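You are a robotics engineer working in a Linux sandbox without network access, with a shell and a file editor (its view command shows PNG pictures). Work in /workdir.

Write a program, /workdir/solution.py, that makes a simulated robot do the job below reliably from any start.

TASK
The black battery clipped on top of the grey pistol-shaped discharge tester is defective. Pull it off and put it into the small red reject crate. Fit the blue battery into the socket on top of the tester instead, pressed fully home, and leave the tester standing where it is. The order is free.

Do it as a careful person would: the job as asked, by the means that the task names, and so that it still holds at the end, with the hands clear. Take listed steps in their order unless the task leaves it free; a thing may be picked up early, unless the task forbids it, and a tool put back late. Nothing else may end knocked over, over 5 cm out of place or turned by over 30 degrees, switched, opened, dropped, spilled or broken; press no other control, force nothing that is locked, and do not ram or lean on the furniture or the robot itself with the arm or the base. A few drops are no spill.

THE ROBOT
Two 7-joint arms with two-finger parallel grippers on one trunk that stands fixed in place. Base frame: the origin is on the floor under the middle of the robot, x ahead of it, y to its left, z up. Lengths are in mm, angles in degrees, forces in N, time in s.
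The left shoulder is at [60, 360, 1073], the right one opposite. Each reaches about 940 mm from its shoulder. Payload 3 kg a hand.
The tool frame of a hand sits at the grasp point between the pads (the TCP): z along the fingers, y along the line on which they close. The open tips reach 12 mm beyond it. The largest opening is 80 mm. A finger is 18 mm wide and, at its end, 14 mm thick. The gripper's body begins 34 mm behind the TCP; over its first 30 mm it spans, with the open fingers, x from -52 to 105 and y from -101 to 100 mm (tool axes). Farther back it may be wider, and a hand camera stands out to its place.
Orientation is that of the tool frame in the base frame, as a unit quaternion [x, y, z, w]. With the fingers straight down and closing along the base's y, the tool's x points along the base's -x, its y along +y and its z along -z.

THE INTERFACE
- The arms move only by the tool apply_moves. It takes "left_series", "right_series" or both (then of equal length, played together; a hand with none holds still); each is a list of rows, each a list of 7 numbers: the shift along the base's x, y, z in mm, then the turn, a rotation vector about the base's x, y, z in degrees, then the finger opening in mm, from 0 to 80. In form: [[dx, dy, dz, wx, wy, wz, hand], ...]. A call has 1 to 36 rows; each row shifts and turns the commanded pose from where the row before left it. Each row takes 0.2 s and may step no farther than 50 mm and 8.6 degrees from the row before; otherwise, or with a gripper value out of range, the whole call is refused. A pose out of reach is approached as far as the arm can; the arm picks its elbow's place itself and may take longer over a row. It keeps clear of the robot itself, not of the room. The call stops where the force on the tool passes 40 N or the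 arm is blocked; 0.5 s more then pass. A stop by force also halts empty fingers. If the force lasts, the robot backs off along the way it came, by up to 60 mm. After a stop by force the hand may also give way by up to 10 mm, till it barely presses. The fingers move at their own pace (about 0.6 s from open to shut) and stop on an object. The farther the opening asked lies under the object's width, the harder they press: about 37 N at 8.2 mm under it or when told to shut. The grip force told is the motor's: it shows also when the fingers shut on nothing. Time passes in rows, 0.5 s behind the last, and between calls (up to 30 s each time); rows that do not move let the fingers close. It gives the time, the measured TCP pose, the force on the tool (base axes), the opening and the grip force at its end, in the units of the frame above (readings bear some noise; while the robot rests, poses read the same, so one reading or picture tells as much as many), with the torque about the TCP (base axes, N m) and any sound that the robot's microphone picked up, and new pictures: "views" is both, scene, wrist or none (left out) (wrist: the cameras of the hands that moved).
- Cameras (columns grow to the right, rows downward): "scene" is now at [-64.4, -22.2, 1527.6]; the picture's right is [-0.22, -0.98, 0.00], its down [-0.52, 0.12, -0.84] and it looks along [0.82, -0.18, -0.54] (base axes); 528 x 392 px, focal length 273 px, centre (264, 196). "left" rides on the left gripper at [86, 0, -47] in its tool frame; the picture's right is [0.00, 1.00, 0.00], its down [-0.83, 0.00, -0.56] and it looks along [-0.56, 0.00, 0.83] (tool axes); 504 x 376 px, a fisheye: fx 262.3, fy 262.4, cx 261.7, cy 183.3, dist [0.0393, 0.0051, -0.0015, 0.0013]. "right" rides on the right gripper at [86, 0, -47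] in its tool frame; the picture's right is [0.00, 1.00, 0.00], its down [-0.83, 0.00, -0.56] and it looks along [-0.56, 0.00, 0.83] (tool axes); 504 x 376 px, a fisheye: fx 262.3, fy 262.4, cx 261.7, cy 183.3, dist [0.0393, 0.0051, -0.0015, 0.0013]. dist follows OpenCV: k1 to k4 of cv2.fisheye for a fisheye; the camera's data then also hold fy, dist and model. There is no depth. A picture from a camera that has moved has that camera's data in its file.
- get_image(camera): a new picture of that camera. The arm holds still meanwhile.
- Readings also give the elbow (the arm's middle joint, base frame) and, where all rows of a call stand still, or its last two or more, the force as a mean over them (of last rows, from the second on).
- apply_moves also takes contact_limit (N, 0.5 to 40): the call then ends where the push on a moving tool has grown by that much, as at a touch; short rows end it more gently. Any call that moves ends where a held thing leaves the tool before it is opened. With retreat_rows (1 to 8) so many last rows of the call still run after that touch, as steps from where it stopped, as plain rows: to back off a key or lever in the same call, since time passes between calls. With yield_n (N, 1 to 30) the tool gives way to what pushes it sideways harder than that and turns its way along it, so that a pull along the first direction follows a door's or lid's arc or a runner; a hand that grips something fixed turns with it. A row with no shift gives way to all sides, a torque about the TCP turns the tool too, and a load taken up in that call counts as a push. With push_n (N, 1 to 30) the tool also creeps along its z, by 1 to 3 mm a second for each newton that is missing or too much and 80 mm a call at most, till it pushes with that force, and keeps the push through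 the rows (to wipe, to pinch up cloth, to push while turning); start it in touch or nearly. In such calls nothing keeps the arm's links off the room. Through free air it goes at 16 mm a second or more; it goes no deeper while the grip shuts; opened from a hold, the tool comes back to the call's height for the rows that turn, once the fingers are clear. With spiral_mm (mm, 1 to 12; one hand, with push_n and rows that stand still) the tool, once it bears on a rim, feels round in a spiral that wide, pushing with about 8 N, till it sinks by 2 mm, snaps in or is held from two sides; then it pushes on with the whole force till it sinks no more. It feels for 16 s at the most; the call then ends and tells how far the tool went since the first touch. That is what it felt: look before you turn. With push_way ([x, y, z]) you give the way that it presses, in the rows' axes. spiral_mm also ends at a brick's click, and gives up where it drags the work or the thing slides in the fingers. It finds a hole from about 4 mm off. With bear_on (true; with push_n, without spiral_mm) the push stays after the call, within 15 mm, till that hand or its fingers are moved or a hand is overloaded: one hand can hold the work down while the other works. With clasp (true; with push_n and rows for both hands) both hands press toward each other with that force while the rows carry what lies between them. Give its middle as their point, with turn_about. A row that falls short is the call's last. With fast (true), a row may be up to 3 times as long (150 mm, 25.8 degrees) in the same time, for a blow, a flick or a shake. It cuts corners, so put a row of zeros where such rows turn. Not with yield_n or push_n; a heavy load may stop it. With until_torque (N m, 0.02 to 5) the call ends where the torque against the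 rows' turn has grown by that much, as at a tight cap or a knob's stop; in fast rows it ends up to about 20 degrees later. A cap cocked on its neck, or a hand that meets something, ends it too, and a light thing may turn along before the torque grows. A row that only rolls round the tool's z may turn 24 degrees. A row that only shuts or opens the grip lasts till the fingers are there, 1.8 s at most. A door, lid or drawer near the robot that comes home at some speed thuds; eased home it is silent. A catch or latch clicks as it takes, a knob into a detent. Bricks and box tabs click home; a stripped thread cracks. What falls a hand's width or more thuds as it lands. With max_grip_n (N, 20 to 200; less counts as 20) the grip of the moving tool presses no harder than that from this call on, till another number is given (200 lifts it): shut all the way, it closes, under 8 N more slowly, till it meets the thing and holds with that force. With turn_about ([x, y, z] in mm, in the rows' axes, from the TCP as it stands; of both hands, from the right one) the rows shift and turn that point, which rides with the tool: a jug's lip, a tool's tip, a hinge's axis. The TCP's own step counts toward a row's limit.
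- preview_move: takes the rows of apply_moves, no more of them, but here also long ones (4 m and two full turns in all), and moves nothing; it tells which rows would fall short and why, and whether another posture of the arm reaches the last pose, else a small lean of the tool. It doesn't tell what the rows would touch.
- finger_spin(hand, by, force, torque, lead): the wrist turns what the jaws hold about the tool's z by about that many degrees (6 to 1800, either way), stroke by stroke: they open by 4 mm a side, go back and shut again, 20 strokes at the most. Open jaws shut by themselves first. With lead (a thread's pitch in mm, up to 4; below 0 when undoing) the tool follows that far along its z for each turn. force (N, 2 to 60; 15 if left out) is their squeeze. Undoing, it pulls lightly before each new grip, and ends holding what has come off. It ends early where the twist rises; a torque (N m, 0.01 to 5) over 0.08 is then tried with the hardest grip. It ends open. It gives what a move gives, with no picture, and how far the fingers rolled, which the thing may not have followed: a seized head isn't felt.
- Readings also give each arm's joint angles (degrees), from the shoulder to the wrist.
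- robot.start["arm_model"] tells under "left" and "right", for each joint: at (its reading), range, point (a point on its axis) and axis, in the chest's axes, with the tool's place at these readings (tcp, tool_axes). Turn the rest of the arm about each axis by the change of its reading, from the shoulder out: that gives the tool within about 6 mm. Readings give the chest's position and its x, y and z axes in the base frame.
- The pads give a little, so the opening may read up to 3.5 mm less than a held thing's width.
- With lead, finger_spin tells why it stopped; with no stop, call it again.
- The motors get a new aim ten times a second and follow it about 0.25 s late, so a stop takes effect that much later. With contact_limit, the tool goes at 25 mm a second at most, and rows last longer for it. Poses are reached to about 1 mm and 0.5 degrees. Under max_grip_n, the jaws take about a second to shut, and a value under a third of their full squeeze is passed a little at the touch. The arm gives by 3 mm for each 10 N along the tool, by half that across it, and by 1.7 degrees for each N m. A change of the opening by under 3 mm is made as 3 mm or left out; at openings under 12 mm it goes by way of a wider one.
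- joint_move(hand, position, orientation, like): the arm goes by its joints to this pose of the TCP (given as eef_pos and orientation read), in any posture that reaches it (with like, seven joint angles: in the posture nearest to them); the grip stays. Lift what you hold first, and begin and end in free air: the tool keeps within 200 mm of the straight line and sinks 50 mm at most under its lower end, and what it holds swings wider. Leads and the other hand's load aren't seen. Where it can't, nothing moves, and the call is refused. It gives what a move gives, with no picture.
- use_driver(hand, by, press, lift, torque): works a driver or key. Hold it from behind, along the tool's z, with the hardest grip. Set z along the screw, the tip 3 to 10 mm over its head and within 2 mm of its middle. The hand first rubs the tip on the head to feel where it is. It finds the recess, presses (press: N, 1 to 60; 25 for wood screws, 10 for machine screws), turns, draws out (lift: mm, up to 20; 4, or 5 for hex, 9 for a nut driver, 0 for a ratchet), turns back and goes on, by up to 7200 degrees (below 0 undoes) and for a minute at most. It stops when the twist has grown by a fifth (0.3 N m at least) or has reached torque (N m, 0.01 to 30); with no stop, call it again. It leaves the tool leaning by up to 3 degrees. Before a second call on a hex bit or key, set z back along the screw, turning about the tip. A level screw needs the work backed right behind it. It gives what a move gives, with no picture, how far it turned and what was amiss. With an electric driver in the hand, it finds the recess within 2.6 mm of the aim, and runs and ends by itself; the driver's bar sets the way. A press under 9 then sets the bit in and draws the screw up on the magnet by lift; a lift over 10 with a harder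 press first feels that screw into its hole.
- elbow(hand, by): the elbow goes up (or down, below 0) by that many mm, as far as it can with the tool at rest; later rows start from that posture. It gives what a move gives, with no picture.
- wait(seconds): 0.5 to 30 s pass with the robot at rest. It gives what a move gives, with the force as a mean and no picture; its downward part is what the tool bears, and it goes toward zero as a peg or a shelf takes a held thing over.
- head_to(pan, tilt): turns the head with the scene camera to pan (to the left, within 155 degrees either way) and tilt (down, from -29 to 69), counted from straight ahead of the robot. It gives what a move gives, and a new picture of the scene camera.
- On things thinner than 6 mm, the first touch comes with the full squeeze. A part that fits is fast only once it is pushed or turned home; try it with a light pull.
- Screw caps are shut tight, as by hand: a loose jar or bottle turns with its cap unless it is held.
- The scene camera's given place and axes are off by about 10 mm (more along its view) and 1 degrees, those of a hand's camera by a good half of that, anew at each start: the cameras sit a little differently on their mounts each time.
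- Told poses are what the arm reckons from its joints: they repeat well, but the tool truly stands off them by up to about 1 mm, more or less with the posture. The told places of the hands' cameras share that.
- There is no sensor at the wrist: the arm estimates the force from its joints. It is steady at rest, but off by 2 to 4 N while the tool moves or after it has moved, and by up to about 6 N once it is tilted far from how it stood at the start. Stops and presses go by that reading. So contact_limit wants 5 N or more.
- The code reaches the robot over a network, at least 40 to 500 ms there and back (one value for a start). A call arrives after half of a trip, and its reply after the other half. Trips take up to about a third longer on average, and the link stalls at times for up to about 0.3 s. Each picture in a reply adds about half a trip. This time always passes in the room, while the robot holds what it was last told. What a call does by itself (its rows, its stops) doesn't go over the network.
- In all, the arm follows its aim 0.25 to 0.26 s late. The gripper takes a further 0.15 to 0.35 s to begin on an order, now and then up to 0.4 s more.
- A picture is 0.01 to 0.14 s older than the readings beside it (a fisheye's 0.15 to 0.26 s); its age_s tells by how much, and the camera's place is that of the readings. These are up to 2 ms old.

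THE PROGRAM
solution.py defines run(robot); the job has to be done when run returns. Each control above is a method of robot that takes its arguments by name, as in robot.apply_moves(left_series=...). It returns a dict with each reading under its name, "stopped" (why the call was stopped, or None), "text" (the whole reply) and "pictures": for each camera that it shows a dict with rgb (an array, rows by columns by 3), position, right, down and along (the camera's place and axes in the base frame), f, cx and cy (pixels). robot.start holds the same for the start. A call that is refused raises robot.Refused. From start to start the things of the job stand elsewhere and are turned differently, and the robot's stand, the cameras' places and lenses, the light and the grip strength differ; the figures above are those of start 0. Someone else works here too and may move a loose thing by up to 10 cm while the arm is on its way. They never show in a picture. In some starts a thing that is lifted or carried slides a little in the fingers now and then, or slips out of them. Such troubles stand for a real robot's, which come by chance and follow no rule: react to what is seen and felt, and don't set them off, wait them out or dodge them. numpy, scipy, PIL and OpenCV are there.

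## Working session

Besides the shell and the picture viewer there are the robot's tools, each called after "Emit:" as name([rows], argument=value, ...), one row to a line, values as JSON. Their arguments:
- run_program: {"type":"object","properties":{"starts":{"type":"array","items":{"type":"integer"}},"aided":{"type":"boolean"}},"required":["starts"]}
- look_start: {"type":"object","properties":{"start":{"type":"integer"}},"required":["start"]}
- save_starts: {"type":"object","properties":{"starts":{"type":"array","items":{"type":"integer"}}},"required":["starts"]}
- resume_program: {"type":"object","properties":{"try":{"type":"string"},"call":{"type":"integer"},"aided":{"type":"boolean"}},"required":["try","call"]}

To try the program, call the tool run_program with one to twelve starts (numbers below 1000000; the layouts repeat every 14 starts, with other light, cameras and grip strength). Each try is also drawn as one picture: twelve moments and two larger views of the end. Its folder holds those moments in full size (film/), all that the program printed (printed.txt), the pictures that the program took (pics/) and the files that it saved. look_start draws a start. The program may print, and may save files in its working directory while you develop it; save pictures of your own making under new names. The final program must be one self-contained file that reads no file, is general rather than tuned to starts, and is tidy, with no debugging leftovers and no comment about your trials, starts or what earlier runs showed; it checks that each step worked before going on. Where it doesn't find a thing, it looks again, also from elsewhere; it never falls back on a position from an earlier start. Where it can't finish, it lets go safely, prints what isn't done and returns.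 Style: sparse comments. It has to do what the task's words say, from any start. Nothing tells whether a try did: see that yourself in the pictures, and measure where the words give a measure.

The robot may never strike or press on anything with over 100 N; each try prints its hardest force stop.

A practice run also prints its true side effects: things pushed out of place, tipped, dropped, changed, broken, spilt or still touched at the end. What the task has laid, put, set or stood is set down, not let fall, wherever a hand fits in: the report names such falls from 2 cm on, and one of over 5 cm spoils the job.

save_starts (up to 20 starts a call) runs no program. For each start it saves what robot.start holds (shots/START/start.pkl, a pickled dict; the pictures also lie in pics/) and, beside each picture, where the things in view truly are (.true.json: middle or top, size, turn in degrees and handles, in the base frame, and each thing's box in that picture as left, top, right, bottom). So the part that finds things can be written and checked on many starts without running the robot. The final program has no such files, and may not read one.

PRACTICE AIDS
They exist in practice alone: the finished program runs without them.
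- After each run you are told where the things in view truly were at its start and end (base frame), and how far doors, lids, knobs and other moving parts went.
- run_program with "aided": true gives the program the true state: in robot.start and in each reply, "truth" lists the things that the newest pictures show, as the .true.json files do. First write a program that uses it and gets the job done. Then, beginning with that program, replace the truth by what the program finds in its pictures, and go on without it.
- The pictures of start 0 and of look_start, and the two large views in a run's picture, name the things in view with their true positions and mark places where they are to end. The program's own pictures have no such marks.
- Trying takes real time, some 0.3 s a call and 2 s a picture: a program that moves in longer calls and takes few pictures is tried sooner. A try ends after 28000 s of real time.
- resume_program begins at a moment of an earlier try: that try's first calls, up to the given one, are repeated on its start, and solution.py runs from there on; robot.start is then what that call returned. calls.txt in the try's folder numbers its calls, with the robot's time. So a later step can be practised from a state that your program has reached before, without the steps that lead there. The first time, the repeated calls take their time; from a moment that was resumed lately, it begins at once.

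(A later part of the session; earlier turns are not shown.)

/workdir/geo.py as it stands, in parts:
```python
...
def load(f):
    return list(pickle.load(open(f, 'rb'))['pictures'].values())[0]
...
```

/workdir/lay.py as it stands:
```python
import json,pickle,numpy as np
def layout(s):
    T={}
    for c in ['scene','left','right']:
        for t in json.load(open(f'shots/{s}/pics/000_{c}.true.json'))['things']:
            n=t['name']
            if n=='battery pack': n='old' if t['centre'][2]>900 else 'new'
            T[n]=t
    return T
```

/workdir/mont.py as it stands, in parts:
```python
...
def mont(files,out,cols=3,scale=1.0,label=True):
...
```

```bash
cd /workdir && cat parts/1_geometry.py parts/2_print.py parts/3_vision.py
```

```text
"""Swap the discharge tester's black battery for the blue one.

Lengths are mm, angles degrees. A hand pose is [x, y, z, heading, tilt, roll]: the fingers
point down, lean toward the heading by the tilt and close across it.
"""
import itertools

import cv2
import numpy as np
from scipy.optimize import least_squares, minimize
from scipy.spatial.transform import Rotation

BENCH = 800.0
HOUSING_TOP = BENCH + 250.0
CRATE_FLOOR = BENCH + 4.0
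BATTERY = np.array([80.0, 50.0, 26.0])
HOUSING = np.array([150.0, 75.0, 85.0])
CRATE = np.array([130.0, 90.0, 30.0])
CAMERA = np.array([86.0, 0.0, -47.0])
UP = np.array([0.0, 0.0, 1.0])


class Setback(Exception):
    """A step did not work; the job goes on from a fresh look."""


def first(pair):
    return pair[0]


def wrap(angle, period=360.0):
    return (angle + period / 2) % period - period / 2


def unit(v):
    return v / (np.linalg.norm(v, axis=-1, keepdims=True) + 1e-9)


def across(v, axis):
    return v - np.sum(v * axis, axis=-1, keepdims=True) * axis


def yaw_axes(heading):
    c, s = np.cos(np.radians(heading)), np.sin(np.radians(heading))
    return np.array([[c, -s, 0.0], [s, c, 0.0], [0.0, 0.0, 1.0]])


def tool_axes(pose):
    angles = np.stack([pose[..., 3], pose[..., 5], 180 - pose[..., 4]], axis=-1)
    return Rotation.from_euler("ZXY", angles, degrees=True).as_matrix()


def make_pose(point, heading, tilt=0.0):
    return np.array([*point, heading, tilt, 0.0])


def shifted(pose, shift):
    return pose + np.r_[shift, 0.0, 0.0, 0.0]


def hover(pose, back=45.0):
    return shifted(pose, 8 * UP - back * tool_axes(pose)[:, 2])


def tip_height(tilt):
    """How far the lowest corner of the fingertips lies under the TCP."""
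    return 12 * np.cos(np.radians(tilt)) + 9 * abs(np.sin(np.radians(tilt)))


def line(a, b, step=20.0, turn=7.0):
    count = max(1.0, np.linalg.norm(b[:3] - a[:3]) / step, np.linalg.norm(b[3:] - a[3:]) / turn)
    return np.linspace(a, b, int(np.ceil(count)) + 1)[1:]


class Box:
    """An upright box; its first side runs along the heading."""

    def __init__(self, centre, heading, size):
        self.centre = np.array(centre, float)
        self.heading = float(heading)
        self.size = np.array(size, float)
        self.axes = yaw_axes(heading)
        self.top = self.centre + UP * self.size[2] / 2

    def local(self, points):
        return (points - self.centre) @ self.axes

    def world(self, points):
        return self.centre + np.asarray(points, float) @ self.axes.T

    def moved(self, dx, dy, turn=0.0):
        return Box(self.centre + [dx, dy, 0.0], self.heading + turn, self.size)

    def distance(self, points, dims=3):
        out = (np.abs(self.local(points)) - self.size / 2)[..., :dims]
        return np.linalg.norm(np.maximum(out, 0), axis=-1) + np.minimum(out.max(axis=-1), 0)


def tester_parts(housing):
    """Housing, nose, probe, knobs, handle with trigger, and foot."""
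    parts = [((95, 0, 0), (42, 46, 46)), ((142, 0, 0), (54, 10, 10)),
             ((-87, 0, -22), (26, 66, 26)), ((-16, 0, -110), (66, 36, 136)),
             ((-5, 0, -192.5), (134, 90, 30))]
    return [housing] + [Box(housing.world(at), housing.heading, size) for at, size in parts]


def hand_spheres():
    """Spheres (x, y, z, radius) in tool axes that cover the hand without its fingers."""
    palm = itertools.product((-16, 16), np.linspace(-93, 93, 9), (-42, -70, -100), [8])
    block = itertools.product([-44], (-36, -12, 12, 36), (-42, -65), [8])
    rest = [(*CAMERA, 19), (58, 0, -66, 14), (0, 0, -135, 62), (0, 0, -185, 62), (0, 0, -245, 62)]
    return np.array([*palm, *block, *rest], float)


def finger_spheres(opening):
    return np.array([(0, side * (opening / 2 + out), z, radius) for side in (-1, 1)
                     for out, z, radius in ((7, 3, 9), (8, -10, 10), (15, -25, 11))], float)


class Reach:
    """Elbow-up kinematics of one arm."""
    UPPER, FORE, ELBOW_OFFSET, WRIST_OFFSET, TOOL = 326.6, 392.8, 82.5, 88.0, 207.0
    TWIST = (-108.0, 198.0)
    HAND = hand_spheres()

    def __init__(self, shoulder):
        self.shoulder = np.array(shoulder, float)
        self.side = np.sign(self.shoulder[1])

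    def bearing(self, points):
        d = points[..., :2] - self.shoulder[:2]
        return np.degrees(np.arctan2(d[..., 1], d[..., 0]))

    def pose(self, point, heading, tilt=0.0):
        """The pose with its heading counted the way the last joint can turn."""
        middle = self.bearing(point) - self.side * np.mean(self.TWIST)
        return make_pose(point, middle + wrap(heading - middle), tilt)

    def solve(self, poses):
        """Spare reach (negative past a joint's range) and spheres covering hand and forearm."""
        axes = tool_axes(poses)
        along = axes[:, :, 2]
        flange = poses[:, :3] - self.TOOL * along
        knuckle = self.shoulder + 300 * UP
        for _ in range(4):
            offset = unit(across(knuckle - flange, along))
            wrist = flange + self.WRIST_OFFSET * offset
            span = np.linalg.norm(wrist - self.shoulder, axis=1, keepdims=True)
            ahead = (wrist - self.shoulder) / span
            above = unit(across(UP, ahead))
            run = (span ** 2 + self.UPPER ** 2 - self.FORE ** 2) / (2 * span)
            elbow = self.shoulder + run * ahead + np.sqrt(np.maximum(self.UPPER ** 2 - run ** 2, 0)) * above
            knuckle = elbow + self.ELBOW_OFFSET * above
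        rough = -self.side * (poses[:, 3] - self.bearing(poses))
        in_tool = np.einsum("ni,nij->nj", offset, axes)
        twist = rough + wrap(-self.side * np.degrees(np.arctan2(in_tool[:, 1], in_tool[:, 0])) - rough)
        bent = np.sum(unit(wrist - knuckle) * along, axis=1) < np.cos(np.radians(15))
        usable = (twist > self.TWIST[0]) & (twist < self.TWIST[1]) & bent & (span[:, 0] > 330)
        spare = np.where(usable, self.UPPER + self.FORE - span[:, 0], -100.0)
        fork = 72 * np.cross(along, offset)
        back = unit(knuckle - wrist)
        centres = [wrist + d * back for d in (0, 70, 140, 210, 280)] + [elbow]
        centres += [wrist + d * back + s * fork for d in (0, 70, 140) for s in (-1, 1)]
        radii = np.r_[self.HAND[:, 3], [68] * 5, 85, [52] * 6]
        hand = poses[:, None, :3] + np.einsum("nij,kj->nki", axes, self.HAND[:, :3])
        return spare, np.concatenate([hand, np.stack(centres, axis=1)], axis=1), radii

SHADES = " .:-=+*#%@"
# The print in the middle of a battery's top, one sign a millimetre.
PRINT = """
|                                    |
|                .                   |
|   =:          -*.                  |
|  .#= -=- .--=.=%==..- :: ---- .-   |
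|  .#==#=#==%+%==%=#+=#.**:%*+#.+#.  |
|  .#+#+ ##=#.+++%.+#+#.#*:%:.#=*=   |
|  .#+*+.#*=* =*+%.+#+%:##:%: +##:   |
|  .#==#*#-=* =+=%+#=-%*%*:#. :@*    |
|   :. :-: .. ...::-. --:: :  -%-    |
|                            :*+.    |
|                             :      |
|                                    |
|                                    |
|                                    |
|                                    |
|     .      .                       |
|   .=*.    =*       ==    =-   :+.  |
|   =*#:   :#%.     :##.   +*   +#.  |
|   .:*:  .++#.    .++*    :#: .#=   |
|    .*:  =+:#.    +=-*     *+ -#.   |
|    .#: :*--#:   -#:-*.    -#.++    |
|    .#: =#+*@=   +#+#%=    .#=*:    |
|   :=#=:.::=%:.+..::=#:     +#+     |
|   -+**=   .+ .+:   .=      :+:     |
|    ....                            |
|                                    |
|                                    |
|                                    |
|                                    |
|    ..        .             .       |
|   -**+.    :+*=.     .+:  -+       |
|  .*+=#+   .#+-*=     +%+  =*::.    |
|  .-  +*   -#. =*    :*+#. -#=++.   |
|     :*=   =*  -*.   =*.*= -%-:*-   |
|    -+=.   =*  :*.  .##=** -*. *=   |
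|   -#-     =#. -*.  -%%##%--*  *=   |
|  :#*-:: :.:#=:*+   **...++-*  +=   |
|  :##**=.=: =***:  .+-   -+-=  =-   |
|   ::::. .   ...    .     :..  ..   |
|                                    |
"""

LABEL = np.float32([[SHADES.index(sign) / 9 for sign in row[1:-1]] for row in PRINT.strip().split("\n")])
LABEL_MARKS = np.array([[-12, -9, 0], [-12, 9, 0], [12, 9, 0], [12, -9, 0]], float)


def blur(image, sigma):
    return cv2.GaussianBlur(image, (0, 0), sigma)


class View:
    """A picture with its camera, corrected by a mount error (shift, turn, zoom)."""

    def __init__(self, picture, mount=np.zeros(7)):
        told = np.column_stack([picture["right"], picture["down"], picture["along"]])
        self.picture = picture
        self.position = picture["position"] + told @ mount[:3]
        self.axes = told @ Rotation.from_rotvec(mount[3:6], degrees=True).as_matrix()
        self.focal = np.array([picture["f"], picture.get("fy", picture["f"])]) * (1 + mount[6])
        self.middle = np.array([picture["cx"], picture["cy"]])

    def project(self, points):
        d = (points - self.position) @ self.axes
        if self.picture.get("model") == "fisheye":
            radius = np.linalg.norm(d[..., :2], axis=-1) + 1e-9
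            angle = np.arctan2(radius, d[..., 2])
            scale = angle * np.polyval([*self.picture["dist"][::-1], 1.0], angle ** 2) / radius
        else:
            scale = 1 / np.maximum(d[..., 2], 1.0)
        return self.middle + self.focal * d[..., :2] * scale[..., None]

    def blur_at(self, point):
        """About how many mm of a level surface one pixel smears."""
        d = point - self.position
        far = np.linalg.norm(d)
        return far / self.focal[0] * np.sqrt(far / max(abs(d[2]), 1.0))


class Patch:
    """A view laid flat onto a plane; rows run along the first axis, columns along the second."""

    def __init__(self, view, origin, axes, half, pitch):
        self.origin, self.axes, self.pitch = np.asarray(origin, float), axes, pitch
        shape = np.round(2 * np.asarray(half) / pitch).astype(int)
        self.mid = (shape - 1) / 2
        pixels = view.project(self.point(np.moveaxis(np.indices(shape), 0, -1))).astype(np.float32)
        rgb = view.picture["rgb"]
        self.rgb = cv2.remap(rgb.astype(np.float32), pixels, None, cv2.INTER_CUBIC,
                             borderMode=cv2.BORDER_REPLICATE).clip(0, 255)
        self.seen = np.all((pixels > 1) & (pixels < np.array(rgb.shape[1::-1]) - 2), axis=-1)

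    def point(self, cells):
        return self.origin + ((np.asarray(cells) - self.mid) * self.pitch) @ self.axes[:, :2].T

    def cell(self, points):
        return (points - self.origin) @ self.axes[:, :2] / self.pitch + self.mid


def blueness(rgb):
    return (rgb[..., 2] - rgb[..., 0]) / (rgb[..., 2] + 60)


def redness(rgb):
    return (rgb[..., 0] - rgb[..., 1:].max(axis=-1)) / (rgb[..., 0] + 30)


def label_candidates(view, middle, half, pitch, blue, count=1):
    """Likely (score, battery) with the label at the height of middle, best first."""
    patch = Patch(view, middle, np.eye(3), half, pitch)
    image = blur(patch.rgb[..., 0], 1.0)
    tint = blueness(cv2.blur(patch.rgb, (int(30 / pitch),) * 2))
    allowed = cv2.erode(np.uint8(patch.seen), np.ones((int(30 / pitch),) * 2)) > 0
    allowed &= (tint > 0.22) if blue else (tint < 0.26)
    side = 2 * int(26 / pitch) + 1
    soft = blur(np.pad(LABEL, 20), np.hypot(pitch, 0.8 * view.blur_at(middle)))
    centre = (np.array(soft.shape[::-1]) - 1) / 2
    headings = np.arange(0, 360, 7.5)
    scores = []
    for heading in headings:
        warp = cv2.getRotationMatrix2D(centre, heading, 1 / pitch)
        warp[:, 2] += side // 2 - centre
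        score = cv2.matchTemplate(image, cv2.warpAffine(soft, warp, (side, side)), cv2.TM_CCOEFF_NORMED)
        scores.append(np.pad(score, side // 2) * allowed)
    best, which = np.max(scores, axis=0), np.argmax(scores, axis=0)
    found = []
    for _ in range(count):
        cell = np.unravel_index(np.argmax(best), best.shape)
        found.append((best[cell], Box(patch.point(cell) - UP * BATTERY[2] / 2, headings[which[cell]], BATTERY)))
        cv2.circle(best, (int(cell[1]), int(cell[0])), side, 0, -1)
    return found


def match_label(view, origin, axes, slack=6.0):
    """Correlation and pixels of the label's marks near a guessed place."""
    label = cv2.resize(np.pad(LABEL, ((3, 3), (0, 0))), None, fx=2, fy=2, interpolation=cv2.INTER_CUBIC)
    mid = (np.array(label.shape) - 1) / 2
    patch = Patch(view, origin, axes, np.array(label.shape) / 4 + slack, 0.5)
    image = np.ascontiguousarray(patch.rgb[..., 0])
    smear = 1.4 * np.sqrt(max(view.blur_at(origin) ** 2 - 0.25, 0.0))
    corner = cv2.minMaxLoc(cv2.matchTemplate(blur(image, 3), blur(label, 3), cv2.TM_CCOEFF_NORMED))[3]
    warp = np.float32([[1, 0, corner[0]], [0, 1, corner[1]], [0, 0, 1]])
    try:
        for sigma in (3.0, 1.2):
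            score, warp = cv2.findTransformECC(blur(label, np.hypot(sigma, smear)), blur(image, sigma), warp,
                                               cv2.MOTION_HOMOGRAPHY, (3, 50, 1e-5), None, 1)
    except cv2.error:
        return 0.0, None
    cells = cv2.perspectiveTransform((2 * LABEL_MARKS[None, :, :2] + mid)[..., ::-1].copy(), warp)
    return score, view.project(patch.point(cells[0, :, ::-1]))


def read_label(view, guess, blue, radius=140.0):
    """The battery near a guess and the pixels of its label's marks, or None."""
    score, box = label_candidates(view, guess.top, (radius, radius), 1.25, blue)[0]
    if score < 0.5:
        return None
    ways = [box, box.moved(0, 0, 180)]
    (score, pixels), box = max(((match_label(view, way.top, way.axes), way) for way in ways),
                               key=lambda found: found[0][0])
    if score < 0.8:
        return None
    return place_label(view, box, pixels), pixels


def label_pixels(view, box):
    return view.project(box.top + LABEL_MARKS @ box.axes.T)


def place_label(view, box, pixels):
    fit = least_squares(lambda move: (label_pixels(view, box.moved(*move)) - pixels).ravel(), np.zeros(3))
    return box.moved(*fit.x)


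class Mount:
    """A hand camera's mount error, learnt from labels seen at rest from several poses."""
    DOUBT = np.array([6.0, 6.0, 10.0, 0.7, 0.7, 0.7, 0.01])
    PIXEL_NOISE = 0.5

    def __init__(self):
        self.error = np.zeros(7)
        self.series = []

    def learn(self, box, sightings):
        """Add (picture, pixels) of one resting battery; False if they disagree."""
        series = [entry for entry in self.series if entry[1][0] is not sightings[0]] + [(box, list(sightings))]

        def misfit(values):
            parts = [values[:7] / self.DOUBT]
            for (guess, seen), move in zip(series, values[7:].reshape(-1, 3)):
                parts += [(label_pixels(View(picture, values[:7]), guess.moved(*move)) - pixels).ravel()
                          / self.PIXEL_NOISE for picture, pixels in seen]
            return np.concatenate(parts)

        fit = least_squares(misfit, np.r_[self.error, np.zeros(3 * len(series))])
        if np.abs(fit.fun).max() > 5:
            return False
        self.error, self.series = fit.x[:7], series
        return True
```

```bash
cd /workdir && cat parts/5_arm.py parts/6_plan.py t_plan.py
```

```text
class Arm(Reach):
    """One arm with its gripper and camera."""

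    def __init__(self, robot, name, sounds):
        start = robot.start
        super().__init__(np.add(start["chest position"], start["arm_model"][name]["point"][1]))
        self.robot, self.name, self.sounds = robot, name, sounds
        self.home = make_pose(self.shoulder + [320, self.side * 60, 230], 0.0)
        self.mount = Mount()
        self.opening = 80.0
        self.load = None
        self.aim = self.home
        self.read(start)
        self.aim = self.at

    def read(self, reply):
        heading, roll, pitch = Rotation.from_quat(reply[f"{self.name}_orientation"]).as_euler("ZXY", degrees=True)
        heading = self.aim[3] + wrap(heading - self.aim[3])
        self.at = np.array([*reply[f"{self.name}_eef_pos"], heading, wrap(180 - pitch), roll])
        self.gap = reply[f"{self.name}_finger_gap"]
        self.lift = reply.get(f"{self.name}_mean force", reply[f"{self.name}_wrist_force"])[2]
        if reply.get("heard"):
            self.sounds.append(str(reply["heard"]))

    def follow(self, poses, opening=None, **options):
        """Go through the poses, one a row; False if the arm was stopped or fell short."""
        if opening is not None:
            self.opening = float(opening)
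        for first in range(0, len(poses), 24):
            chain = np.vstack([self.aim, poses[first:first + 24]])
            turns = Rotation.from_matrix(tool_axes(chain))
            rows = np.column_stack([np.diff(chain[:, :3], axis=0),
                                    (turns[1:] * turns[:-1].inv()).as_rotvec(degrees=True),
                                    np.full(len(chain) - 1, self.opening)])
            reply = self.robot.apply_moves(**{f"{self.name}_series": rows.tolist()}, **options)
            self.read(reply)
            cut_short = bool(reply["stopped"]) or "out of reach" in reply["text"]
            self.aim = self.at if cut_short or "push_n" in options else chain[-1]
            if self.load and self.gap < self.load.width - 8:
                raise Setback(f"the {self.load.battery.name} battery slipped out of the fingers")
            if cut_short:
                return False
        return True

    def go(self, pose, step=20.0, **options):
        return self.follow(line(self.aim, pose, step), **options)

    def stay(self, rows=2, **options):
        return self.follow(np.tile(self.aim, (rows, 1)), **options)

    def arrive(self, pose, step=20.0, tolerance=2.0, **options):
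        """Go straight to a pose in free air and check that the hand is there."""
        for _ in range(3):
            if not self.go(pose, step, **options):
                raise Setback(f"the {self.name} hand was held up on its way")
            if np.linalg.norm(self.at[:3] - pose[:3]) < tolerance and np.abs(self.at[3:] - pose[3:]).max() < 1:
                return
            self.aim = self.at
        if np.linalg.norm(self.at[:3] - pose[:3]) > 3:
            raise Setback(f"the {self.name} hand did not get where it should")

    def touch_down(self, depth):
        """Sink slowly; True on contact."""
        return not self.go(shifted(self.aim, -depth * UP), step=1.2, contact_limit=7)

    def grip(self, opening):
        self.stay(1, opening=opening)

    def look(self):
        self.stay(1)
        return View(self.robot.get_image(camera=self.name)["pictures"][self.name], self.mount.error)


class Battery:
    def __init__(self, name, clipped):
        self.name, self.clipped = name, clipped
        self.blue = name == "blue"
        self.box = None


class Load:
    """A held battery and how it sits in the hand."""

    def __init__(self, battery, pose, width):
        tool = tool_axes(pose)
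        heading = pose[3] + 180 * round(wrap(battery.box.heading - pose[3]) / 180)
        self.battery, self.width, self.size = battery, width, battery.box.size
        self.centre = (battery.box.centre - pose[:3]) @ tool * [1, 0, 1]
        self.axes = tool.T @ yaw_axes(heading)

    def level_tilt(self):
        return np.degrees(np.arctan2(-self.axes[0, 2], -self.axes[2, 2]))

    def spheres(self):
        spots = np.array(list(itertools.product((-1, 0, 1), (-1, 1), (-1, 1)))) * (self.size / 2 - 12)
        return np.column_stack([self.centre + spots @ self.axes.T, np.full(len(spots), 16)])

    def hand_pose(self, arm, point, heading, tilt):
        """The pose that holds the battery's middle over a point, its lowest edge at that height."""
        tool = tool_axes(make_pose(point, heading, tilt))
        height = np.abs(tool @ self.axes)[2] @ (self.size / 2 - 4) + 4
        return arm.pose(point + height * UP - tool @ self.centre, heading, tilt)

    def measure(self, view, pose):
        """Correct the seat in the hand from the label; False if it cannot be read."""
        tool = tool_axes(pose)

        def label(change):
            axes = tool @ Rotation.from_rotvec(change[3:], degrees=True).as_matrix() @ self.axes
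            return pose[:3] + tool @ (self.centre + change[:3]) + axes[:, 2] * BATTERY[2] / 2, axes

        def misfit(change, pixels):
            origin, axes = label(change)
            marks = view.project(origin + LABEL_MARKS @ axes.T)
            return np.r_[(marks - pixels).ravel() / 0.4, change / [10, 1, 4, 1.5, 8, 1.5]]

        for pitch in (0, 10, -10, 20, -20):
            change = np.array([0, 0, 0, 0, pitch, 0], float)
            for slack in (22.0, 6.0):
                score, pixels = match_label(view, *label(change), slack)
                if score < 0.6:
                    break
                change = least_squares(misfit, change, args=(pixels,)).x
            if score > 0.85:
                self.centre = self.centre + change[:3]
                self.axes = Rotation.from_rotvec(change[3:], degrees=True).as_matrix() @ self.axes
                return True
        return False


class Cell:
    """What is known of the bench, and plans that keep clear of it."""
    TILTS = (0, 10, -10, 20, -20, -30, 25, -38, 30, 35, 40)

    def __init__(self, arms):
        self.arms = arms
        self.old, self.new = Battery("black", True), Battery("blue", False)
        self.housing = self.crate = self.edge = None
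        self.fixtures = []
        self.lead = np.empty((0, 3))

    def seat(self):
        return Box(self.housing.top + UP * BATTERY[2] / 2, self.housing.heading, BATTERY)

    def crate_place(self, size):
        return Box([*self.crate.centre[:2], CRATE_FLOOR + size[2] / 2], self.crate.heading, size)

    def goal(self, battery):
        return self.seat() if battery.blue else self.crate_place(battery.box.size)

    def obstacles(self, besides=None):
        boxes = self.fixtures + (tester_parts(self.housing) if self.housing else [])
        others = [battery.box for battery in (self.old, self.new) if battery is not besides]
        return boxes + [box for box in [self.crate] + others if box]

    def room(self, arm, poses, besides=None, opening=80.0, touching=None, load=None):
        """Spare reach and clearance at each pose; the fingers may meet the box named touching."""
        spare, centres, radii = arm.solve(poses)
        tips = finger_spheres(opening)
        if load:
            tips = np.vstack([finger_spheres(load.width), load.spheres()])
        tip_centres = poses[:, None, :3] + np.einsum("nij,kj->nki", tool_axes(poses), tips[:, :3])
        clear = (centres[..., 2] - BENCH - radii).min(axis=1)
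        for box in self.obstacles(besides):
            clear = np.minimum(clear, (box.distance(centres) - radii).min(axis=1))
            if box is not touching:
                clear = np.minimum(clear, (box.distance(tip_centres) - tips[:, 3]).min(axis=1))
        return spare, clear

    def support(self, box):
        """The housing or the crate if the box lies on it."""
        if self.housing and box.centre[2] > HOUSING_TOP:
            return self.housing
        if self.crate and self.crate.distance(box.centre, 2) < 0:
            return self.crate
        return None

    def strain(self, arm, pose, battery, box, margin):
        """How tight it is to work on a box at this pose; None if it cannot be done."""
        spare, clear = self.room(arm, np.array([pose, hover(pose, 20), hover(pose)]), battery,
                                 box.size[1] + 22, self.support(box))
        if spare.min() < 4 + margin or clear.min() < 2 + margin / 2:
            return None
        turn = abs(pose[3] - arm.bearing(pose))
        return max(0, 25 - spare.min()) + max(0, 15 - clear.min()) + turn / 15

    def grasps(self, arm, battery, box, margin):
        """The best (cost, pose) for each (tilt, shift along the battery) that works."""
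        found = {}
        if np.linalg.norm(box.centre - arm.shoulder) > 960:
            return found
        for tilt in self.TILTS:
            for shift in {0, -12 * int(np.sign(tilt))}:
                options = []
                for heading in (box.heading, box.heading + 180):
                    pose = arm.pose(box.top - 8 * UP + shift * yaw_axes(heading)[:, 0], heading, tilt)
                    strain = self.strain(arm, pose, battery, box, margin)
                    if strain is not None:
                        options.append((strain + abs(tilt) / 3 + abs(shift) / 2, pose))
                if options:
                    found[tilt, shift] = min(options, key=first)
        return found

    def all_grasps(self, battery, box, margin=5.0, arms=None):
        return {arm: self.grasps(arm, battery, box, margin) for arm in arms or self.arms}

    @staticmethod
    def link(takes, leaves):
        """The cheapest (cost, arm, pose) to take a battery so that it can be left at the other place."""
        options = [(cost + later + 4 * abs(tilt - next_tilt), arm, pose)
                   for arm in takes for (tilt, shift), (cost, pose) in takes[arm].items()
                   for (next_tilt, next_shift), (later, _) in leaves[arm].items()
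                   if shift == next_shift and abs(tilt - next_tilt) <= 15]
        return min(options, key=first, default=None)

    def free_spots(self, battery, start, goal):
        """Free places on the bench, those on the way from start to goal first."""
        spots = np.array(list(itertools.product(np.arange(self.edge + 110, 800, 35), np.arange(-280, 400, 35),
                                                [BENCH])))
        space = np.min([box.distance(spots, 2) for box in self.obstacles(battery)], axis=0)
        if len(self.lead):
            space = np.minimum(space, np.linalg.norm(spots[:, None] - self.lead, axis=2).min(axis=1) + 20)
        far = np.max([np.linalg.norm((spots - arm.shoulder)[:, :2], axis=1) for arm in self.arms], axis=0)
        way = sum(np.linalg.norm((spots - end)[:, :2], axis=1) for end in (start, goal))
        cost = way + 3 * np.maximum(0, 140 - space) + 3 * np.maximum(0, far - 740)
        return [spots[i] for i in np.argsort(cost) if space[i] > 75]

    def plan_leg(self, battery, box, margin=5.0, arms=None):
        """(arm, grasp, stopover or None) for the next carry toward the goal; None if there is none."""
        goal = self.goal(battery)
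        takes, leaves = self.all_grasps(battery, box, margin, arms), self.all_grasps(battery, goal, margin)
        if not any(takes.values()):
            return None
        if not any(leaves.values()):
            raise Setback(f"the place for the {battery.name} battery is out of reach")
        direct = self.link(takes, leaves)
        options = [(*direct, None)] if direct else []
        if not direct or direct[0] > 90:
            for tried, spot in enumerate(self.free_spots(battery, box.centre, goal.centre)[:40:2]):
                if tried > 1 and options:
                    break
                for heading in (0, 45, 90, 135):
                    stop = Box(spot + UP * box.size[2] / 2, heading, box.size)
                    there = self.all_grasps(battery, stop, 10.0)
                    out, on = self.link(takes, there), self.link(there, leaves)
                    if out and on:
                        options.append((out[0] + on[0] + 80 + 5 * tried, *out[1:], stop))
        return min(options, key=first)[1:] if options else None

    def plan_slide(self, battery):
        """(arm, touch pose, end pose) to slide a battery to where it can be gripped."""
        box, touches = battery.box, []
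        for arm, tilt, turn, inset in itertools.product(self.arms, (0, 20, 30, -35, -44),
                                                        (0, 10, -10, 30, -30, 60, -60, 90, -90), (0, 10)):
            bearing = arm.bearing(box.centre)
            point = box.top + tip_height(tilt) * UP - inset * yaw_axes(bearing)[:, 0]
            pose = arm.pose(point, bearing + turn + 180 * (tilt < 0), tilt)
            strain = self.strain(arm, pose, battery, box, 3.0)
            if strain is not None:
                touches.append((strain + abs(tilt) / 5 + inset / 2, arm, pose))
        for _, arm, pose in sorted(touches, key=first)[:4]:
            for length, turn in itertools.product((90, 130, 170), (0, 30, -30, 60, -60, 90, -90, 135, -135, 180)):
                shift = -length * yaw_axes(arm.bearing(box.centre) + turn)[:, 0]
                way = line(pose, shifted(pose, shift))
                spare, clear = self.room(arm, way, battery, 0.0)
                space = np.min([other.distance(np.linspace(box.centre, box.centre + shift, 9), 2)
                                for other in self.obstacles(battery)], axis=0)
                end = box.moved(*shift[:2])
                if (spare.min() > 4 and clear.min() > 3 and space.min() >= min(55, space[0]) and space[-1] > 70
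                        and end.centre[0] > self.edge + 70 and self.plan_leg(battery, end, 16.0)):
                    return arm, pose, way[-1]
        return None

    def plan_release(self, arm, place):
        """The pose that sets the held battery down on a place."""
        load, options = arm.load, []
        level = load.level_tilt()
        for extra, heading in itertools.product(range(-24, 25, 3), (place.heading, place.heading + 180)):
            pose = load.hand_pose(arm, place.centre - UP * place.size[2] / 2, heading, level + extra)
            strain = self.strain(arm, pose, load.battery, place, 0.0)
            if strain is not None:
                options.append((strain + 4 * abs(extra) + abs(pose[3] - arm.aim[3]) / 10, pose))
        if not options:
            raise Setback(f"the {load.battery.name} battery cannot be set down as it is held")
        return min(options, key=first)[1]

    def plan_view(self, arm, point, like, turns=(0, 30, -30, 60, -60, 90, -90, 135, -135, 180)):
        """A pose much like the given one from which the hand's camera sees a point from above."""
        sights = [(14, 225), (20, 225), (14, 280)]
        if not arm.load:
            sights = [(24, 190), (36, 190), (48, 190), (36, 250), (48, 250), (48, 320)]
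        poses, costs = [], []
        for turn, tilt, (rank, (angle, far)) in itertools.product(turns, {like[4], -35, -18, 0, 15, 30},
                                                                  enumerate(sights)):
            tool = tool_axes(make_pose(point, like[3] + turn, tilt))
            ray = np.array([-np.sin(np.radians(angle)), 0, np.cos(np.radians(angle))])
            poses.append(arm.pose(point - tool @ (CAMERA + far * ray), like[3] + turn, tilt))
            costs.append(abs(poses[-1][3] - like[3]) / 4 + abs(tilt - like[4]) / 3 + 3 * rank
                         + max(0, abs(angle + tilt) - 30))
        spare, clear = self.room(arm, np.array(poses), load=arm.load)
        costs = np.where((spare > 8) & (clear > 20), np.array(costs) + np.maximum(0, 50 - clear) / 2, np.inf)
        if not np.isfinite(costs.min()):
            raise Setback("there is no room to look from")
        return poses[np.argmin(costs)]

    def plan_path(self, arm, goal):
        """Corners of a clear way; a load stays low and over the bench where it can."""
        start, load = arm.aim, arm.load
        spare, clear = self.room(arm, np.array([start, goal]), opening=arm.gap, load=load)
        need_spare = min(4, spare.min() - 1)
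        floor = min(start[2], goal[2], BENCH + 70) - 1

        def cost(a, b):
            poses = line(a, b, 15.0)
            reach, room = self.room(arm, poses, opening=arm.gap, load=load)
            need = np.min([end_room - 1 + np.linalg.norm(poses[:, :3] - end[:3], axis=1) / 8
                           for end, end_room in zip((start, goal), clear)], axis=0)
            if reach.min() < need_spare or np.any(room < np.minimum(need, 25)) or poses[:, 2].min() < floor:
                return np.inf
            weight = 1 + np.maximum(0, 50 - room) / 25
            if load:
                weight += (poses[:, 2] - BENCH) / 200 + 10 * (poses[:, 0] < self.edge + 70)
                weight += 4 * (np.min([box.distance(poses[:, :3], 2) for box in tester_parts(self.housing)],
                                      axis=0) < 60)
            return weight.mean() * (np.linalg.norm(b[:3] - a[:3]) + 20)

        best = (cost(start, goal), [goal])
        if np.isfinite(best[0]) and (not load or np.linalg.norm(goal[:3] - start[:3]) < 60):
            return best[1]
        dice = np.random.default_rng(0)
        vias = start + dice.uniform(-0.3, 1.3, (400, 1)).clip(0, 1) * (goal - start)
        vias[:, :2] += dice.normal(size=(400, 2)) * dice.uniform(20, 170, (400, 1))
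        vias[:, 2] = dice.uniform(min(start[2], goal[2]), max(start[2], goal[2], HOUSING_TOP + 150) + 20, 400)
        vias[:, 4] *= dice.uniform(0, 1.6, 400).clip(0, 1)
        spare_there, clear_there = self.room(arm, vias, opening=arm.gap, load=load)
        vias = vias[(spare_there > 8) & (clear_there > 25) & (vias[:, 0] > arm.home[0] - 30)][:120]
        out, on = np.array([(cost(start, via), cost(via, goal)) for via in vias]).reshape(-1, 2).T
        best = min([best] + [(a + b, [via, goal]) for a, b, via in zip(out, on, vias)], key=first)
        bound = out[:, None] + on + (2 if load else 1) * np.linalg.norm(vias[:, None, :3] - vias[:, :3], axis=2)
        for i, j in zip(*np.unravel_index(np.argsort(bound, axis=None)[:150], bound.shape)):
            if bound[i, j] < best[0]:
                best = min(best, (out[i] + cost(vias[i], vias[j]) + on[j], [vias[i], vias[j], goal]), key=first)
        if not np.isfinite(best[0]):
            raise Setback(f"there is no clear way for the {arm.name} hand")
        return best[1]

import glob,time,pickle
for f in sorted(glob.glob('parts/[1-6]*.py')): exec(open(f).read())
from lay import layout
class R: pass
for s in range(14):
    r=R(); r.start=pickle.load(open(f'shots/{s}/start.pkl','rb'))
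    T=layout(s); c=Cell([Arm(r,n,[]) for n in ('left','right')])
    c.housing=Box([*T['old']['centre'][:2],1007.5],T['old']['yaw']-90,HOUSING)
    c.crate=Box(T['reject dish']['centre'],T['reject dish']['yaw'],CRATE); c.edge=490
    c.old.box=c.seat(); c.new.box=Box(T['new']['centre'],T['new']['yaw']-90,BATTERY)
    t0=time.time(); out=[]
    for b in (c.old,c.new):
        for k in range(4):
            leg=c.plan_leg(b,b.box)
            if leg is None:
                sl=c.plan_slide(b)
                if sl is None: out.append('FAIL'); break
                out.append(f'slide {sl[0].name[0]} {sl[1][3:5].round()} {(sl[2]-sl[1])[:2].round()}'); b.box=b.box.moved(*(sl[2]-sl[1])[:2]); continue
            a,p,stop=leg
            v=c.plan_view(a,b.box.top,p); v2=c.plan_view(a,b.box.top,p,(70,-70,100,-100,180))
            a.aim=a.home; n1=len(c.plan_path(a,v))
            a.load=Load(b,p,50); a.aim=hover(p); g=stop or c.goal(b); b.box=None
            q=c.plan_release(a,g); w=c.plan_view(a,g.centre,q); n2=len(c.plan_path(a,hover(q) if stop else w)); a.load=None; b.box=g
            out.append(f"{b.name} {a.name[0]} {p[3:5].round()} v{v[3:5].round()}->{q[3:5].round()} {n1}{n2}"+(f' stop{stop.centre[:2]}' if stop else f' w{w[3:5].round()}'))
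            if not stop: break
    print(s,' | '.join(out).replace('.','').replace('  ',' '),round(time.time()-t0,1))
```

```bash
cd /workdir && cat base_x.py geo.py lay.py mont.py vis0.py; cat solution.py; ls runs runs/003_start0 runs/006_start0 shots/0 shots/0/pics; cat shots/0/pics/*scene*.true.json | head -80
```

```text
import numpy as np, cv2, pickle, time
from scipy.spatial.transform import Rotation as Rot

def tool_rot(az, tilt=0.0):
    """fingers down, leaning by tilt toward azimuth az; camera on the side opposite az"""
    return Rot.from_euler('z', az, degrees=True) * Rot.from_euler('y', -tilt, degrees=True) * Rot.from_quat([0, 1, 0, 0])

class X:
    def __init__(s, robot):
        s.r = robot; s.last = robot.start; s.n = 0
        s.p = {h: np.array(robot.start[h + '_eef_pos']) for h in ('left', 'right')}
        s.R = {h: Rot.from_quat(robot.start[h + '_orientation']) for h in ('left', 'right')}
        s.g = {h: 80 if robot.start[h+'_gripper_force']<5 else 0 for h in ('left', 'right')}
    def rows(s, h, p, R, g, step=40, astep=8):
        d = np.array(p, float) - s.p[h]; w = (R * s.R[h].inv()).as_rotvec(degrees=True)
        n = int(max(1, np.ceil(np.linalg.norm(d) / step), np.ceil(np.linalg.norm(w) / astep)))
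        return [[*map(float, d / n), *map(float, w / n), float(g)]] * n
    def go(s, h, p=None, R=None, g=None, step=40, astep=8, quiet=False, **k):
        p = s.p[h] if p is None else np.array(p, float); R = s.R[h] if R is None else R; g = s.g[h] if g is None else g
        rows = s.rows(h, p, R, g, step, astep)
        while rows:
            o = s.r.apply_moves(**{h + '_series': rows[:36]}, **k); rows = rows[36:]
            if o['stopped']: break
        s.last = o; s.g[h] = g
        s.p[h], s.R[h] = p, R
        e = np.array(o[h + '_eef_pos']) - p
        if o['stopped'] or 'push_n' in k or 'out of reach' in o['text']: s.sync(h)
        if not quiet: print(o['clock'], h, o[h + '_eef_pos'], 'err', e.round(1), 'F', o[h + '_wrist_force'], 'M', o[h + '_moment'], 'gap', o[h + '_finger_gap'], o[h + '_gripper_force'], (o['stopped'] or '')[:90], [l for l in o['text'].split('\n') if not l.startswith(('left_','right_','chest','head','clock','left joints','right joints','stop'))])
        return o
    def sync(s, h):
        s.p[h] = np.array(s.last[h + '_eef_pos']); s.R[h] = Rot.from_quat(s.last[h + '_orientation'])
    def snap(s, cam, name):
        o = s.r.get_image(camera=cam)
        pickle.dump(o, open(f'{name}.pkl', 'wb'))
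        return o

def truth(o):
    T = {}
    tr = o['truth']
    for t in (tr['things'] if isinstance(tr, dict) else tr):
        n = t['name']
        if n == 'battery pack': n = 'old' if t['centre'][2] > 900 else 'new'
        T[n] = t
    return T
import numpy as np, cv2, pickle
def project(cam, P):
    d = np.asarray(P, float) - cam['position']
    x, y, z = d @ cam['right'], d @ cam['down'], d @ cam['along']
    if cam.get('model') == 'fisheye':
        r = np.hypot(x, y) + 1e-9; th = np.arctan2(r, z); k = cam['dist']; t2 = th * th
        s = th * (1 + t2 * (k[0] + t2 * (k[1] + t2 * (k[2] + t2 * k[3])))) / r
    else:
        s = 1 / np.maximum(z, 1e-6)
    return np.stack([cam['cx'] + cam['f'] * x * s, cam['cy'] + cam.get('fy', cam['f']) * y * s], -1)
def ortho(cam, o, u, v, ur, vr, res):
    a = np.arange(ur[0], ur[1], res); b = np.arange(vr[0], vr[1], res)
    P = np.array(o) + a[None, :, None] * np.array(u) + b[:, None, None] * np.array(v)
    uv = project(cam, P).astype(np.float32)
    return cv2.remap(cam['rgb'], uv[..., 0], uv[..., 1], cv2.INTER_CUBIC)
def grid(im, ur, vr, res, step=10):
    im = im.copy()
    for a in range(int(np.ceil(ur[0] / step) * step), int(ur[1]), step):
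        x = int((a - ur[0]) / res)
        if a % 20 == 0: cv2.putText(im, str(a), (x - 8, 10), 0, 0.33, (255, 255, 0))
        for b in range(int(np.ceil(vr[0] / step) * step), int(vr[1]), step):
            y = int((b - vr[0]) / res); im[y:y+1+(a%50==0 or b%50==0), x:x+1+(a%50==0 or b%50==0)] = (0, 255, 0)
    for b in range(int(np.ceil(vr[0] / step) * step), int(vr[1]), step):
        if b % 20 == 0: cv2.putText(im, str(b), (0, int((b - vr[0]) / res) + 3), 0, 0.33, (255, 255, 0))
    return im
def load(f):
    return list(pickle.load(open(f, 'rb'))['pictures'].values())[0]
def gam(im,g=0.6): return (255*(im/255.)**g).astype(np.uint8)
import json,pickle,numpy as np
def layout(s):
    T={}
    for c in ['scene','left','right']:
        for t in json.load(open(f'shots/{s}/pics/000_{c}.true.json'))['things']:
            n=t['name']
            if n=='battery pack': n='old' if t['centre'][2]>900 else 'new'
            T[n]=t
    return T
import sys,cv2,numpy as np
def mont(files,out,cols=3,scale=1.0,label=True):
    ims=[]
    for f in files:
        im=cv2.imread(f) if isinstance(f,str) else f
        im=cv2.resize(im,None,fx=scale,fy=scale,interpolation=cv2.INTER_CUBIC)
        if label and isinstance(f,str): cv2.putText(im,f[-34:],(3,12),0,0.4,(0,255,255),1)
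        ims.append(im)
    h=max(i.shape[0] for i in ims);w=max(i.shape[1] for i in ims)
    rows=(len(ims)+cols-1)//cols
    M=np.zeros((rows*h,cols*w,3),np.uint8)
    for k,i in enumerate(ims):
        M[k//cols*h:k//cols*h+i.shape[0],k%cols*w:k%cols*w+i.shape[1]]=i
    cv2.imwrite(out,M)
if __name__=='__main__':
    mont(sys.argv[4:],sys.argv[1],int(sys.argv[2]),float(sys.argv[3]))
from geo import *
from scipy.spatial.transform import Rotation as Rot
from scipy.optimize import least_squares
T=np.load('tmp/tpl0.npy').astype(np.float32)
T2=cv2.resize(T,None,fx=2,fy=2,interpolation=cv2.INTER_CUBIC)
def measure(cam,c,R,reach=12):
    l=R.apply([0,1,0]); f=R.apply([1,0,0])
    ur=(-18-reach+.25,18+reach); vr=(-25-reach+.25,25+reach)
    im=ortho(cam,c,l,f,ur,vr,.5).astype(np.float32)[...,0]
    b=lambda i,s: cv2.GaussianBlur(i,(0,0),s)
    r=cv2.matchTemplate(b(im,3),b(T2,3),cv2.TM_CCOEFF_NORMED); _,v,_,(x,y)=cv2.minMaxLoc(r)
    W=np.float32([[1,0,x],[0,1,y]])
    for s in (3,1.2):
        cc,W=cv2.findTransformECC(b(T2,s),b(im,s),W,cv2.MOTION_AFFINE,(3,60,1e-5),None,1)
    P=np.array([[-12,-9],[-12,9],[12,9],[12,-9.]])
    px=np.c_[(P[:,1]+18)*2-.5,(P[:,0]+25)*2-.5,np.ones(4)]@W.T
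    X=c+np.outer(ur[0]+px[:,0]*.5,l)+np.outer(vr[0]+px[:,1]*.5,f)
    return cc,P,project(cam,X)
if __name__=='__main__':
    c=np.array([640,-188,1076.]); R=Rot.from_euler('z',-4.5,degrees=True)
    obs=[]
    for n in 'a1 a2 a3 a4 a5'.split():
        cam=load(f'runs/003_start0/{n}.pkl'); cc,P,uv=measure(cam,c,R); print(n,cc); obs.append((cam,P,uv))
    def fix(cam,m):
        A=np.array([cam['right'],cam['down'],cam['along']]).T; B=A@Rot.from_rotvec(m[3:6],degrees=True).as_matrix()
        return dict(cam,position=cam['position']+A@m[:3],right=B[:,0],down=B[:,1],along=B[:,2],f=cam['f']*(1+m[6]),fy=cam['fy']*(1+m[6]))
    for sf in (1e-5,.05):
        def res(v):
            o=[v[:7]/[6,6,10,.6,.6,.6,sf]]
            for cam,P,uv in obs:
                X=[v[7],v[8],1076]+Rot.from_euler('z',v[9],degrees=True).apply(np.c_[P*v[10:12],np.zeros(4)])
                o.append((project(fix(cam,v),X)-uv).ravel()/.3)
            return np.concatenate(o)
        r=least_squares(res,[0]*7+[640,-188,-4.5,1,1]); print(r.x.round(3).tolist(), (r.fun[7:]*.3).std())
import numpy as np, cv2, pickle, time
from scipy.spatial.transform import Rotation as Rot

def tool_rot(az, tilt=0.0):
    """fingers down, leaning by tilt toward azimuth az; camera on the side opposite az"""
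    return Rot.from_euler('z', az, degrees=True) * Rot.from_euler('y', -tilt, degrees=True) * Rot.from_quat([0, 1, 0, 0])

class X:
    def __init__(s, robot):
        s.r = robot; s.last = robot.start; s.n = 0
        s.p = {h: np.array(robot.start[h + '_eef_pos']) for h in ('left', 'right')}
        s.R = {h: Rot.from_quat(robot.start[h + '_orientation']) for h in ('left', 'right')}
        s.g = {h: 80 if robot.start[h+'_gripper_force']<5 else 0 for h in ('left', 'right')}
    def rows(s, h, p, R, g, step=40, astep=8):
        d = np.array(p, float) - s.p[h]; w = (R * s.R[h].inv()).as_rotvec(degrees=True)
        n = int(max(1, np.ceil(np.linalg.norm(d) / step), np.ceil(np.linalg.norm(w) / astep)))
        return [[*map(float, d / n), *map(float, w / n), float(g)]] * n
    def go(s, h, p=None, R=None, g=None, step=40, astep=8, quiet=False, **k):
        p = s.p[h] if p is None else np.array(p, float); R = s.R[h] if R is None else R; g = s.g[h] if g is None else g
        rows = s.rows(h, p, R, g, step, astep)
        while rows:
            o = s.r.apply_moves(**{h + '_series': rows[:36]}, **k); rows = rows[36:]
            if o['stopped']: break
        s.last = o; s.g[h] = g
        s.p[h], s.R[h] = p, R
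        e = np.array(o[h + '_eef_pos']) - p
        if o['stopped'] or 'push_n' in k or 'out of reach' in o['text']: s.sync(h)
        if not quiet: print(o['clock'], h, o[h + '_eef_pos'], 'err', e.round(1), 'F', o[h + '_wrist_force'], 'M', o[h + '_moment'], 'gap', o[h + '_finger_gap'], o[h + '_gripper_force'], (o['stopped'] or '')[:90], [l for l in o['text'].split('\n') if not l.startswith(('left_','right_','chest','head','clock','left joints','right joints','stop'))])
        return o
    def sync(s, h):
        s.p[h] = np.array(s.last[h + '_eef_pos']); s.R[h] = Rot.from_quat(s.last[h + '_orientation'])
    def snap(s, cam, name):
        o = s.r.get_image(camera=cam)
        pickle.dump(o, open(f'{name}.pkl', 'wb'))
        return o

def truth(o):
    T = {}
    tr = o['truth']
    for t in (tr['things'] if isinstance(tr, dict) else tr):
        n = t['name']
        if n == 'battery pack': n = 'old' if t['centre'][2] > 900 else 'new'
        T[n] = t
    return T
def run(robot):
    x = X(robot)
    T = truth(robot.start)
    c = np.array(T['old']['centre']); az = T['old']['yaw'] - 90
    n = np.array(T['new']['centre']); naz = T['new']['yaw'] - 90
    G = Rot.from_euler('z', az, degrees=True)
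    h = 'right'
    flip = int(robot.start['left_eef_pos'][0]*10) % 2; print('flip', flip)
    def st(tag, o):
        T = truth(o); print(tag, o[h+'_eef_pos'][2], 'F', G.inv().apply(o[h+'_wrist_force']).round(1), o[h+'_finger_gap'], [(G.inv().apply(T[k]['centre']-c).round(0).tolist(), T[k]['yaw'], T[k]['tilt']) for k in ('contact discharge gun', 'old') if k in T], o.get('heard') or '', (o['stopped'] or '')[:116])
    go = lambda *a, **k: x.go(h, *a, quiet=True, **k)
    x.go('left', [380, 480, 1300], quiet=True)
    go(c + [0, 0, 60], tool_rot(az), g=58)
    go(c + [0, 0, 4], step=10); o = go(c + [0, 0, -8], step=1, contact_limit=7)
    o = go(g=0); st('grip', o)
    for a in list(np.arange(1, 11.1, 1)):
        if 'pop' in o['text']: break
        o = go(R=Rot.from_rotvec(G.apply([1,0,0]) * a, degrees=True) * tool_rot(az), astep=0.5); st(a, o)
    o = go(x.p[h] + [0,0,55], tool_rot(az), step=5); st('up', o)
    go([520, -60, 1120], tool_rot(0)); go([560, 60, 830]); go([560, 60, 810], step=2, contact_limit=6); go(g=80); go([560, 60, 950])
    go(n + [0, 0, 130], tool_rot(naz + 180)); x.snap(h, 'blue'); go(n + [0, 0, 4], step=15); go(g=0); go(n + [0, 0, 310])
    if not flip: go(c + [0, 100, 60], tool_rot(az + 90))
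    o = go(c + [0, 0, 60], tool_rot(az if flip else az + 180)); st('over', o)
    g = truth(o)['contact discharge gun']; a = np.radians(g['yaw'])
    s = np.array(g['centre']) + 46.5 * np.array([-np.sin(a), np.cos(a), 0]); s[2] = 1067
    for off in ([12, 0], [9, 0], [7, 0], [5, 0], [3, 0], [1.5, 0], [0, 0]):
        if o[h + '_finger_gap'] < 10: break
        p = s + G.apply([*off, 0])
        go(p + [0, 0, 5], step=8)
        for d in (8, 10, 11, 12, 13, 14, 15):
            o = go(p + [0, 0, -d], step=1)
            if d == 15 or o.get('heard'): st((off, d), o)
        o = go(p + [0, 0, 5], step=2)
        if o[h + '_wrist_force'][2] < -7: st('lift', o); break
    go(p, step=2); go(g=80); o = go(p + [0, 0, 60]); st('end', o)
    print('\n'*3000)
runs:
002_start1
003_start0
004_start0
005_start0
005_start14
006_start0
006_start14
006_start28
007_start18
007_start4
008_start18
008_start4
009_start18
009_start32
010_start32
010_start46
010_start60

runs/003_start0:
a1.pkl
a2.pkl
a3.pkl
a4.pkl
a5.pkl
a6.pkl
a7.pkl
b1.pkl
b2.pkl
b3.pkl
calls.txt
film
film.png
pics
printed.txt
solution.py

runs/006_start0:
a1.pkl
a2.pkl
b1.pkl
calls.txt
film
film.png
pics
printed.txt
solution.py

shots/0:
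pics
start.pkl

shots/0/pics:
000_left.json
000_left.png
000_left.true.json
000_right.json
000_right.png
000_right.true.json
000_scene.json
000_scene.png
000_scene.true.json
{"time_s": 0.0, "things": [{"name": "contact discharge gun", "centre": [686.0, -192.0, 925.0], "size": [90.0, 243.0, 250.0], "yaw": 86.0, "tilt": 0, "foot_top_z": [800.0, 1050.0], "box": [254, 190, 283, 277]}, {"name": "battery pack", "centre": [640.0, -188.0, 1063.0], "size": [50.0, 80.0, 26.0], "yaw": 86.0, "tilt": 0, "foot_top_z": [1050.0, 1076.0], "box": [258, 191, 277, 212]}, {"name": "reject dish", "centre": [856.0, 258.0, 815.0], "size": [130.0, 90.0, 30.0], "yaw": 11.0, "tilt": 0, "foot_top_z": [800.0, 830.0], "box": [134, 224, 161, 254]}, {"name": "battery pack", "centre": [867.0, 66.0, 813.0], "size": [50.0, 80.0, 26.0], "yaw": 26.0, "tilt": 0, "foot_top_z": [800.0, 826.0], "box": [185, 222, 207, 238]}, {"name": "discharge gun power switch", "centre": [550.0, -202.0, 981.0], "handles": [[543.0, -201.0, 978.0]], "moves": "turns", "axis": [0.08, 1.0, 0.0], "pivot": [563.0, -203.0, 987.0], "now": -0.0, "shut_open": [0.0, 48.0], "box": [276, 235, 281, 243]}, {"name": "discharge gun voltage dial", "centre": [555.0, -167.0, 986.0], "handles": [[547.0, -167.0, 986.0]], "moves": "turns", "axis": [1.0, -0.08, 0.0], "pivot": [566.0, -168.0, 986.0], "now": 0.0, "shut_open": [0.0, 180.0], "box": [263, 233, 271, 242]}]}
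```

View /workdir/start0/pics/000_scene.png

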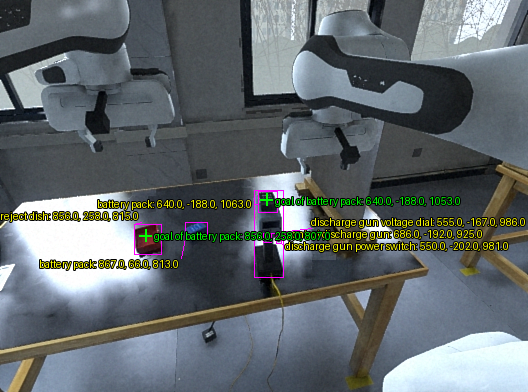

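```bash
cd /workdir && cat > t_m.py <<'E'
import pickle,cv2
from mont import mont
ims=[]
for s in [1,5,10,11]:
    st=pickle.load(open(f'shots/{s}/start.pkl','rb'))
    for c in ('scene','left','right'): ims.append(st['pictures'][c]['rgb'][...,::-1].copy())
mont(ims,'tmp/m.png',3)
from geo import load
ims=[load(f)['rgb'][...,::-1].copy() for f in ['runs/003_start0/a1.pkl','runs/003_start0/a3.pkl','runs/003_start0/b1.pkl','runs/006_start0/a1.pkl','runs/006_start0/a2.pkl','runs/006_start0/b1.pkl','runs/006_start14/a1.pkl','runs/006_start28/a2.pkl','runs/006_start28/b1.pkl']]
mont(ims,'tmp/m2.png',3)
E
python3 t_m.py; python3 - <<'E'
import sys; sys.path.insert(0,'/workdir')
import os; os.chdir('/workdir')
from lay import layout
for s in range(14):
    T=layout(s); print(s, {k[:6]:(T[k]['centre'][:2],T[k]['yaw']) for k in ('old','new','reject dish')})
E
```

```text
0 {'old': ([640.0, -188.0], 86.0), 'new': ([867.0, 66.0], 26.0), 'reject': ([856.0, 258.0], 11.0)}
1 {'old': ([679.0, -223.0], -104.0), 'new': ([834.0, -121.0], 142.0), 'reject': ([587.0, 162.0], 41.0)}
2 {'old': ([896.0, -243.0], 64.0), 'new': ([827.0, -85.0], 46.0), 'reject': ([591.0, 234.0], 142.0)}
3 {'old': ([835.0, -214.0], 162.0), 'new': ([723.0, 144.0], -13.0), 'reject': ([625.0, 306.0], 56.0)}
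4 {'old': ([640.0, -277.0], 50.0), 'new': ([684.0, -17.0], -115.0), 'reject': ([630.0, 255.0], 124.0)}
5 {'old': ([686.0, -215.0], -157.0), 'new': ([842.0, 231.0], 83.0), 'reject': ([544.0, 348.0], 164.0)}
6 {'old': ([831.0, -172.0], -109.0), 'new': ([649.0, 58.0], -145.0), 'reject': ([699.0, 200.0], -52.0)}
7 {'old': ([740.0, 36.0], -104.0), 'new': ([579.0, -122.0], -175.0), 'reject': ([831.0, 351.0], 166.0)}
8 {'old': ([843.0, -138.0], -85.0), 'new': ([551.0, 147.0], 103.0), 'reject': ([591.0, 421.0], 30.0)}
9 {'old': ([669.0, -151.0], 52.0), 'new': ([843.0, 23.0], -158.0), 'reject': ([626.0, 374.0], -4.0)}
10 {'old': ([840.0, -64.0], 37.0), 'new': ([694.0, 185.0], 160.0), 'reject': ([601.0, 385.0], 135.0)}
11 {'old': ([887.0, -61.0], 128.0), 'new': ([616.0, -64.0], -86.0), 'reject': ([662.0, 206.0], -161.0)}
12 {'old': ([815.0, -132.0], -20.0), 'new': ([615.0, -186.0], 61.0), 'reject': ([615.0, 308.0], 76.0)}
13 {'old': ([691.0, -147.0], -141.0), 'new': ([506.0, 222.0], -59.0), 'reject': ([677.0, 443.0], 108.0)}
```

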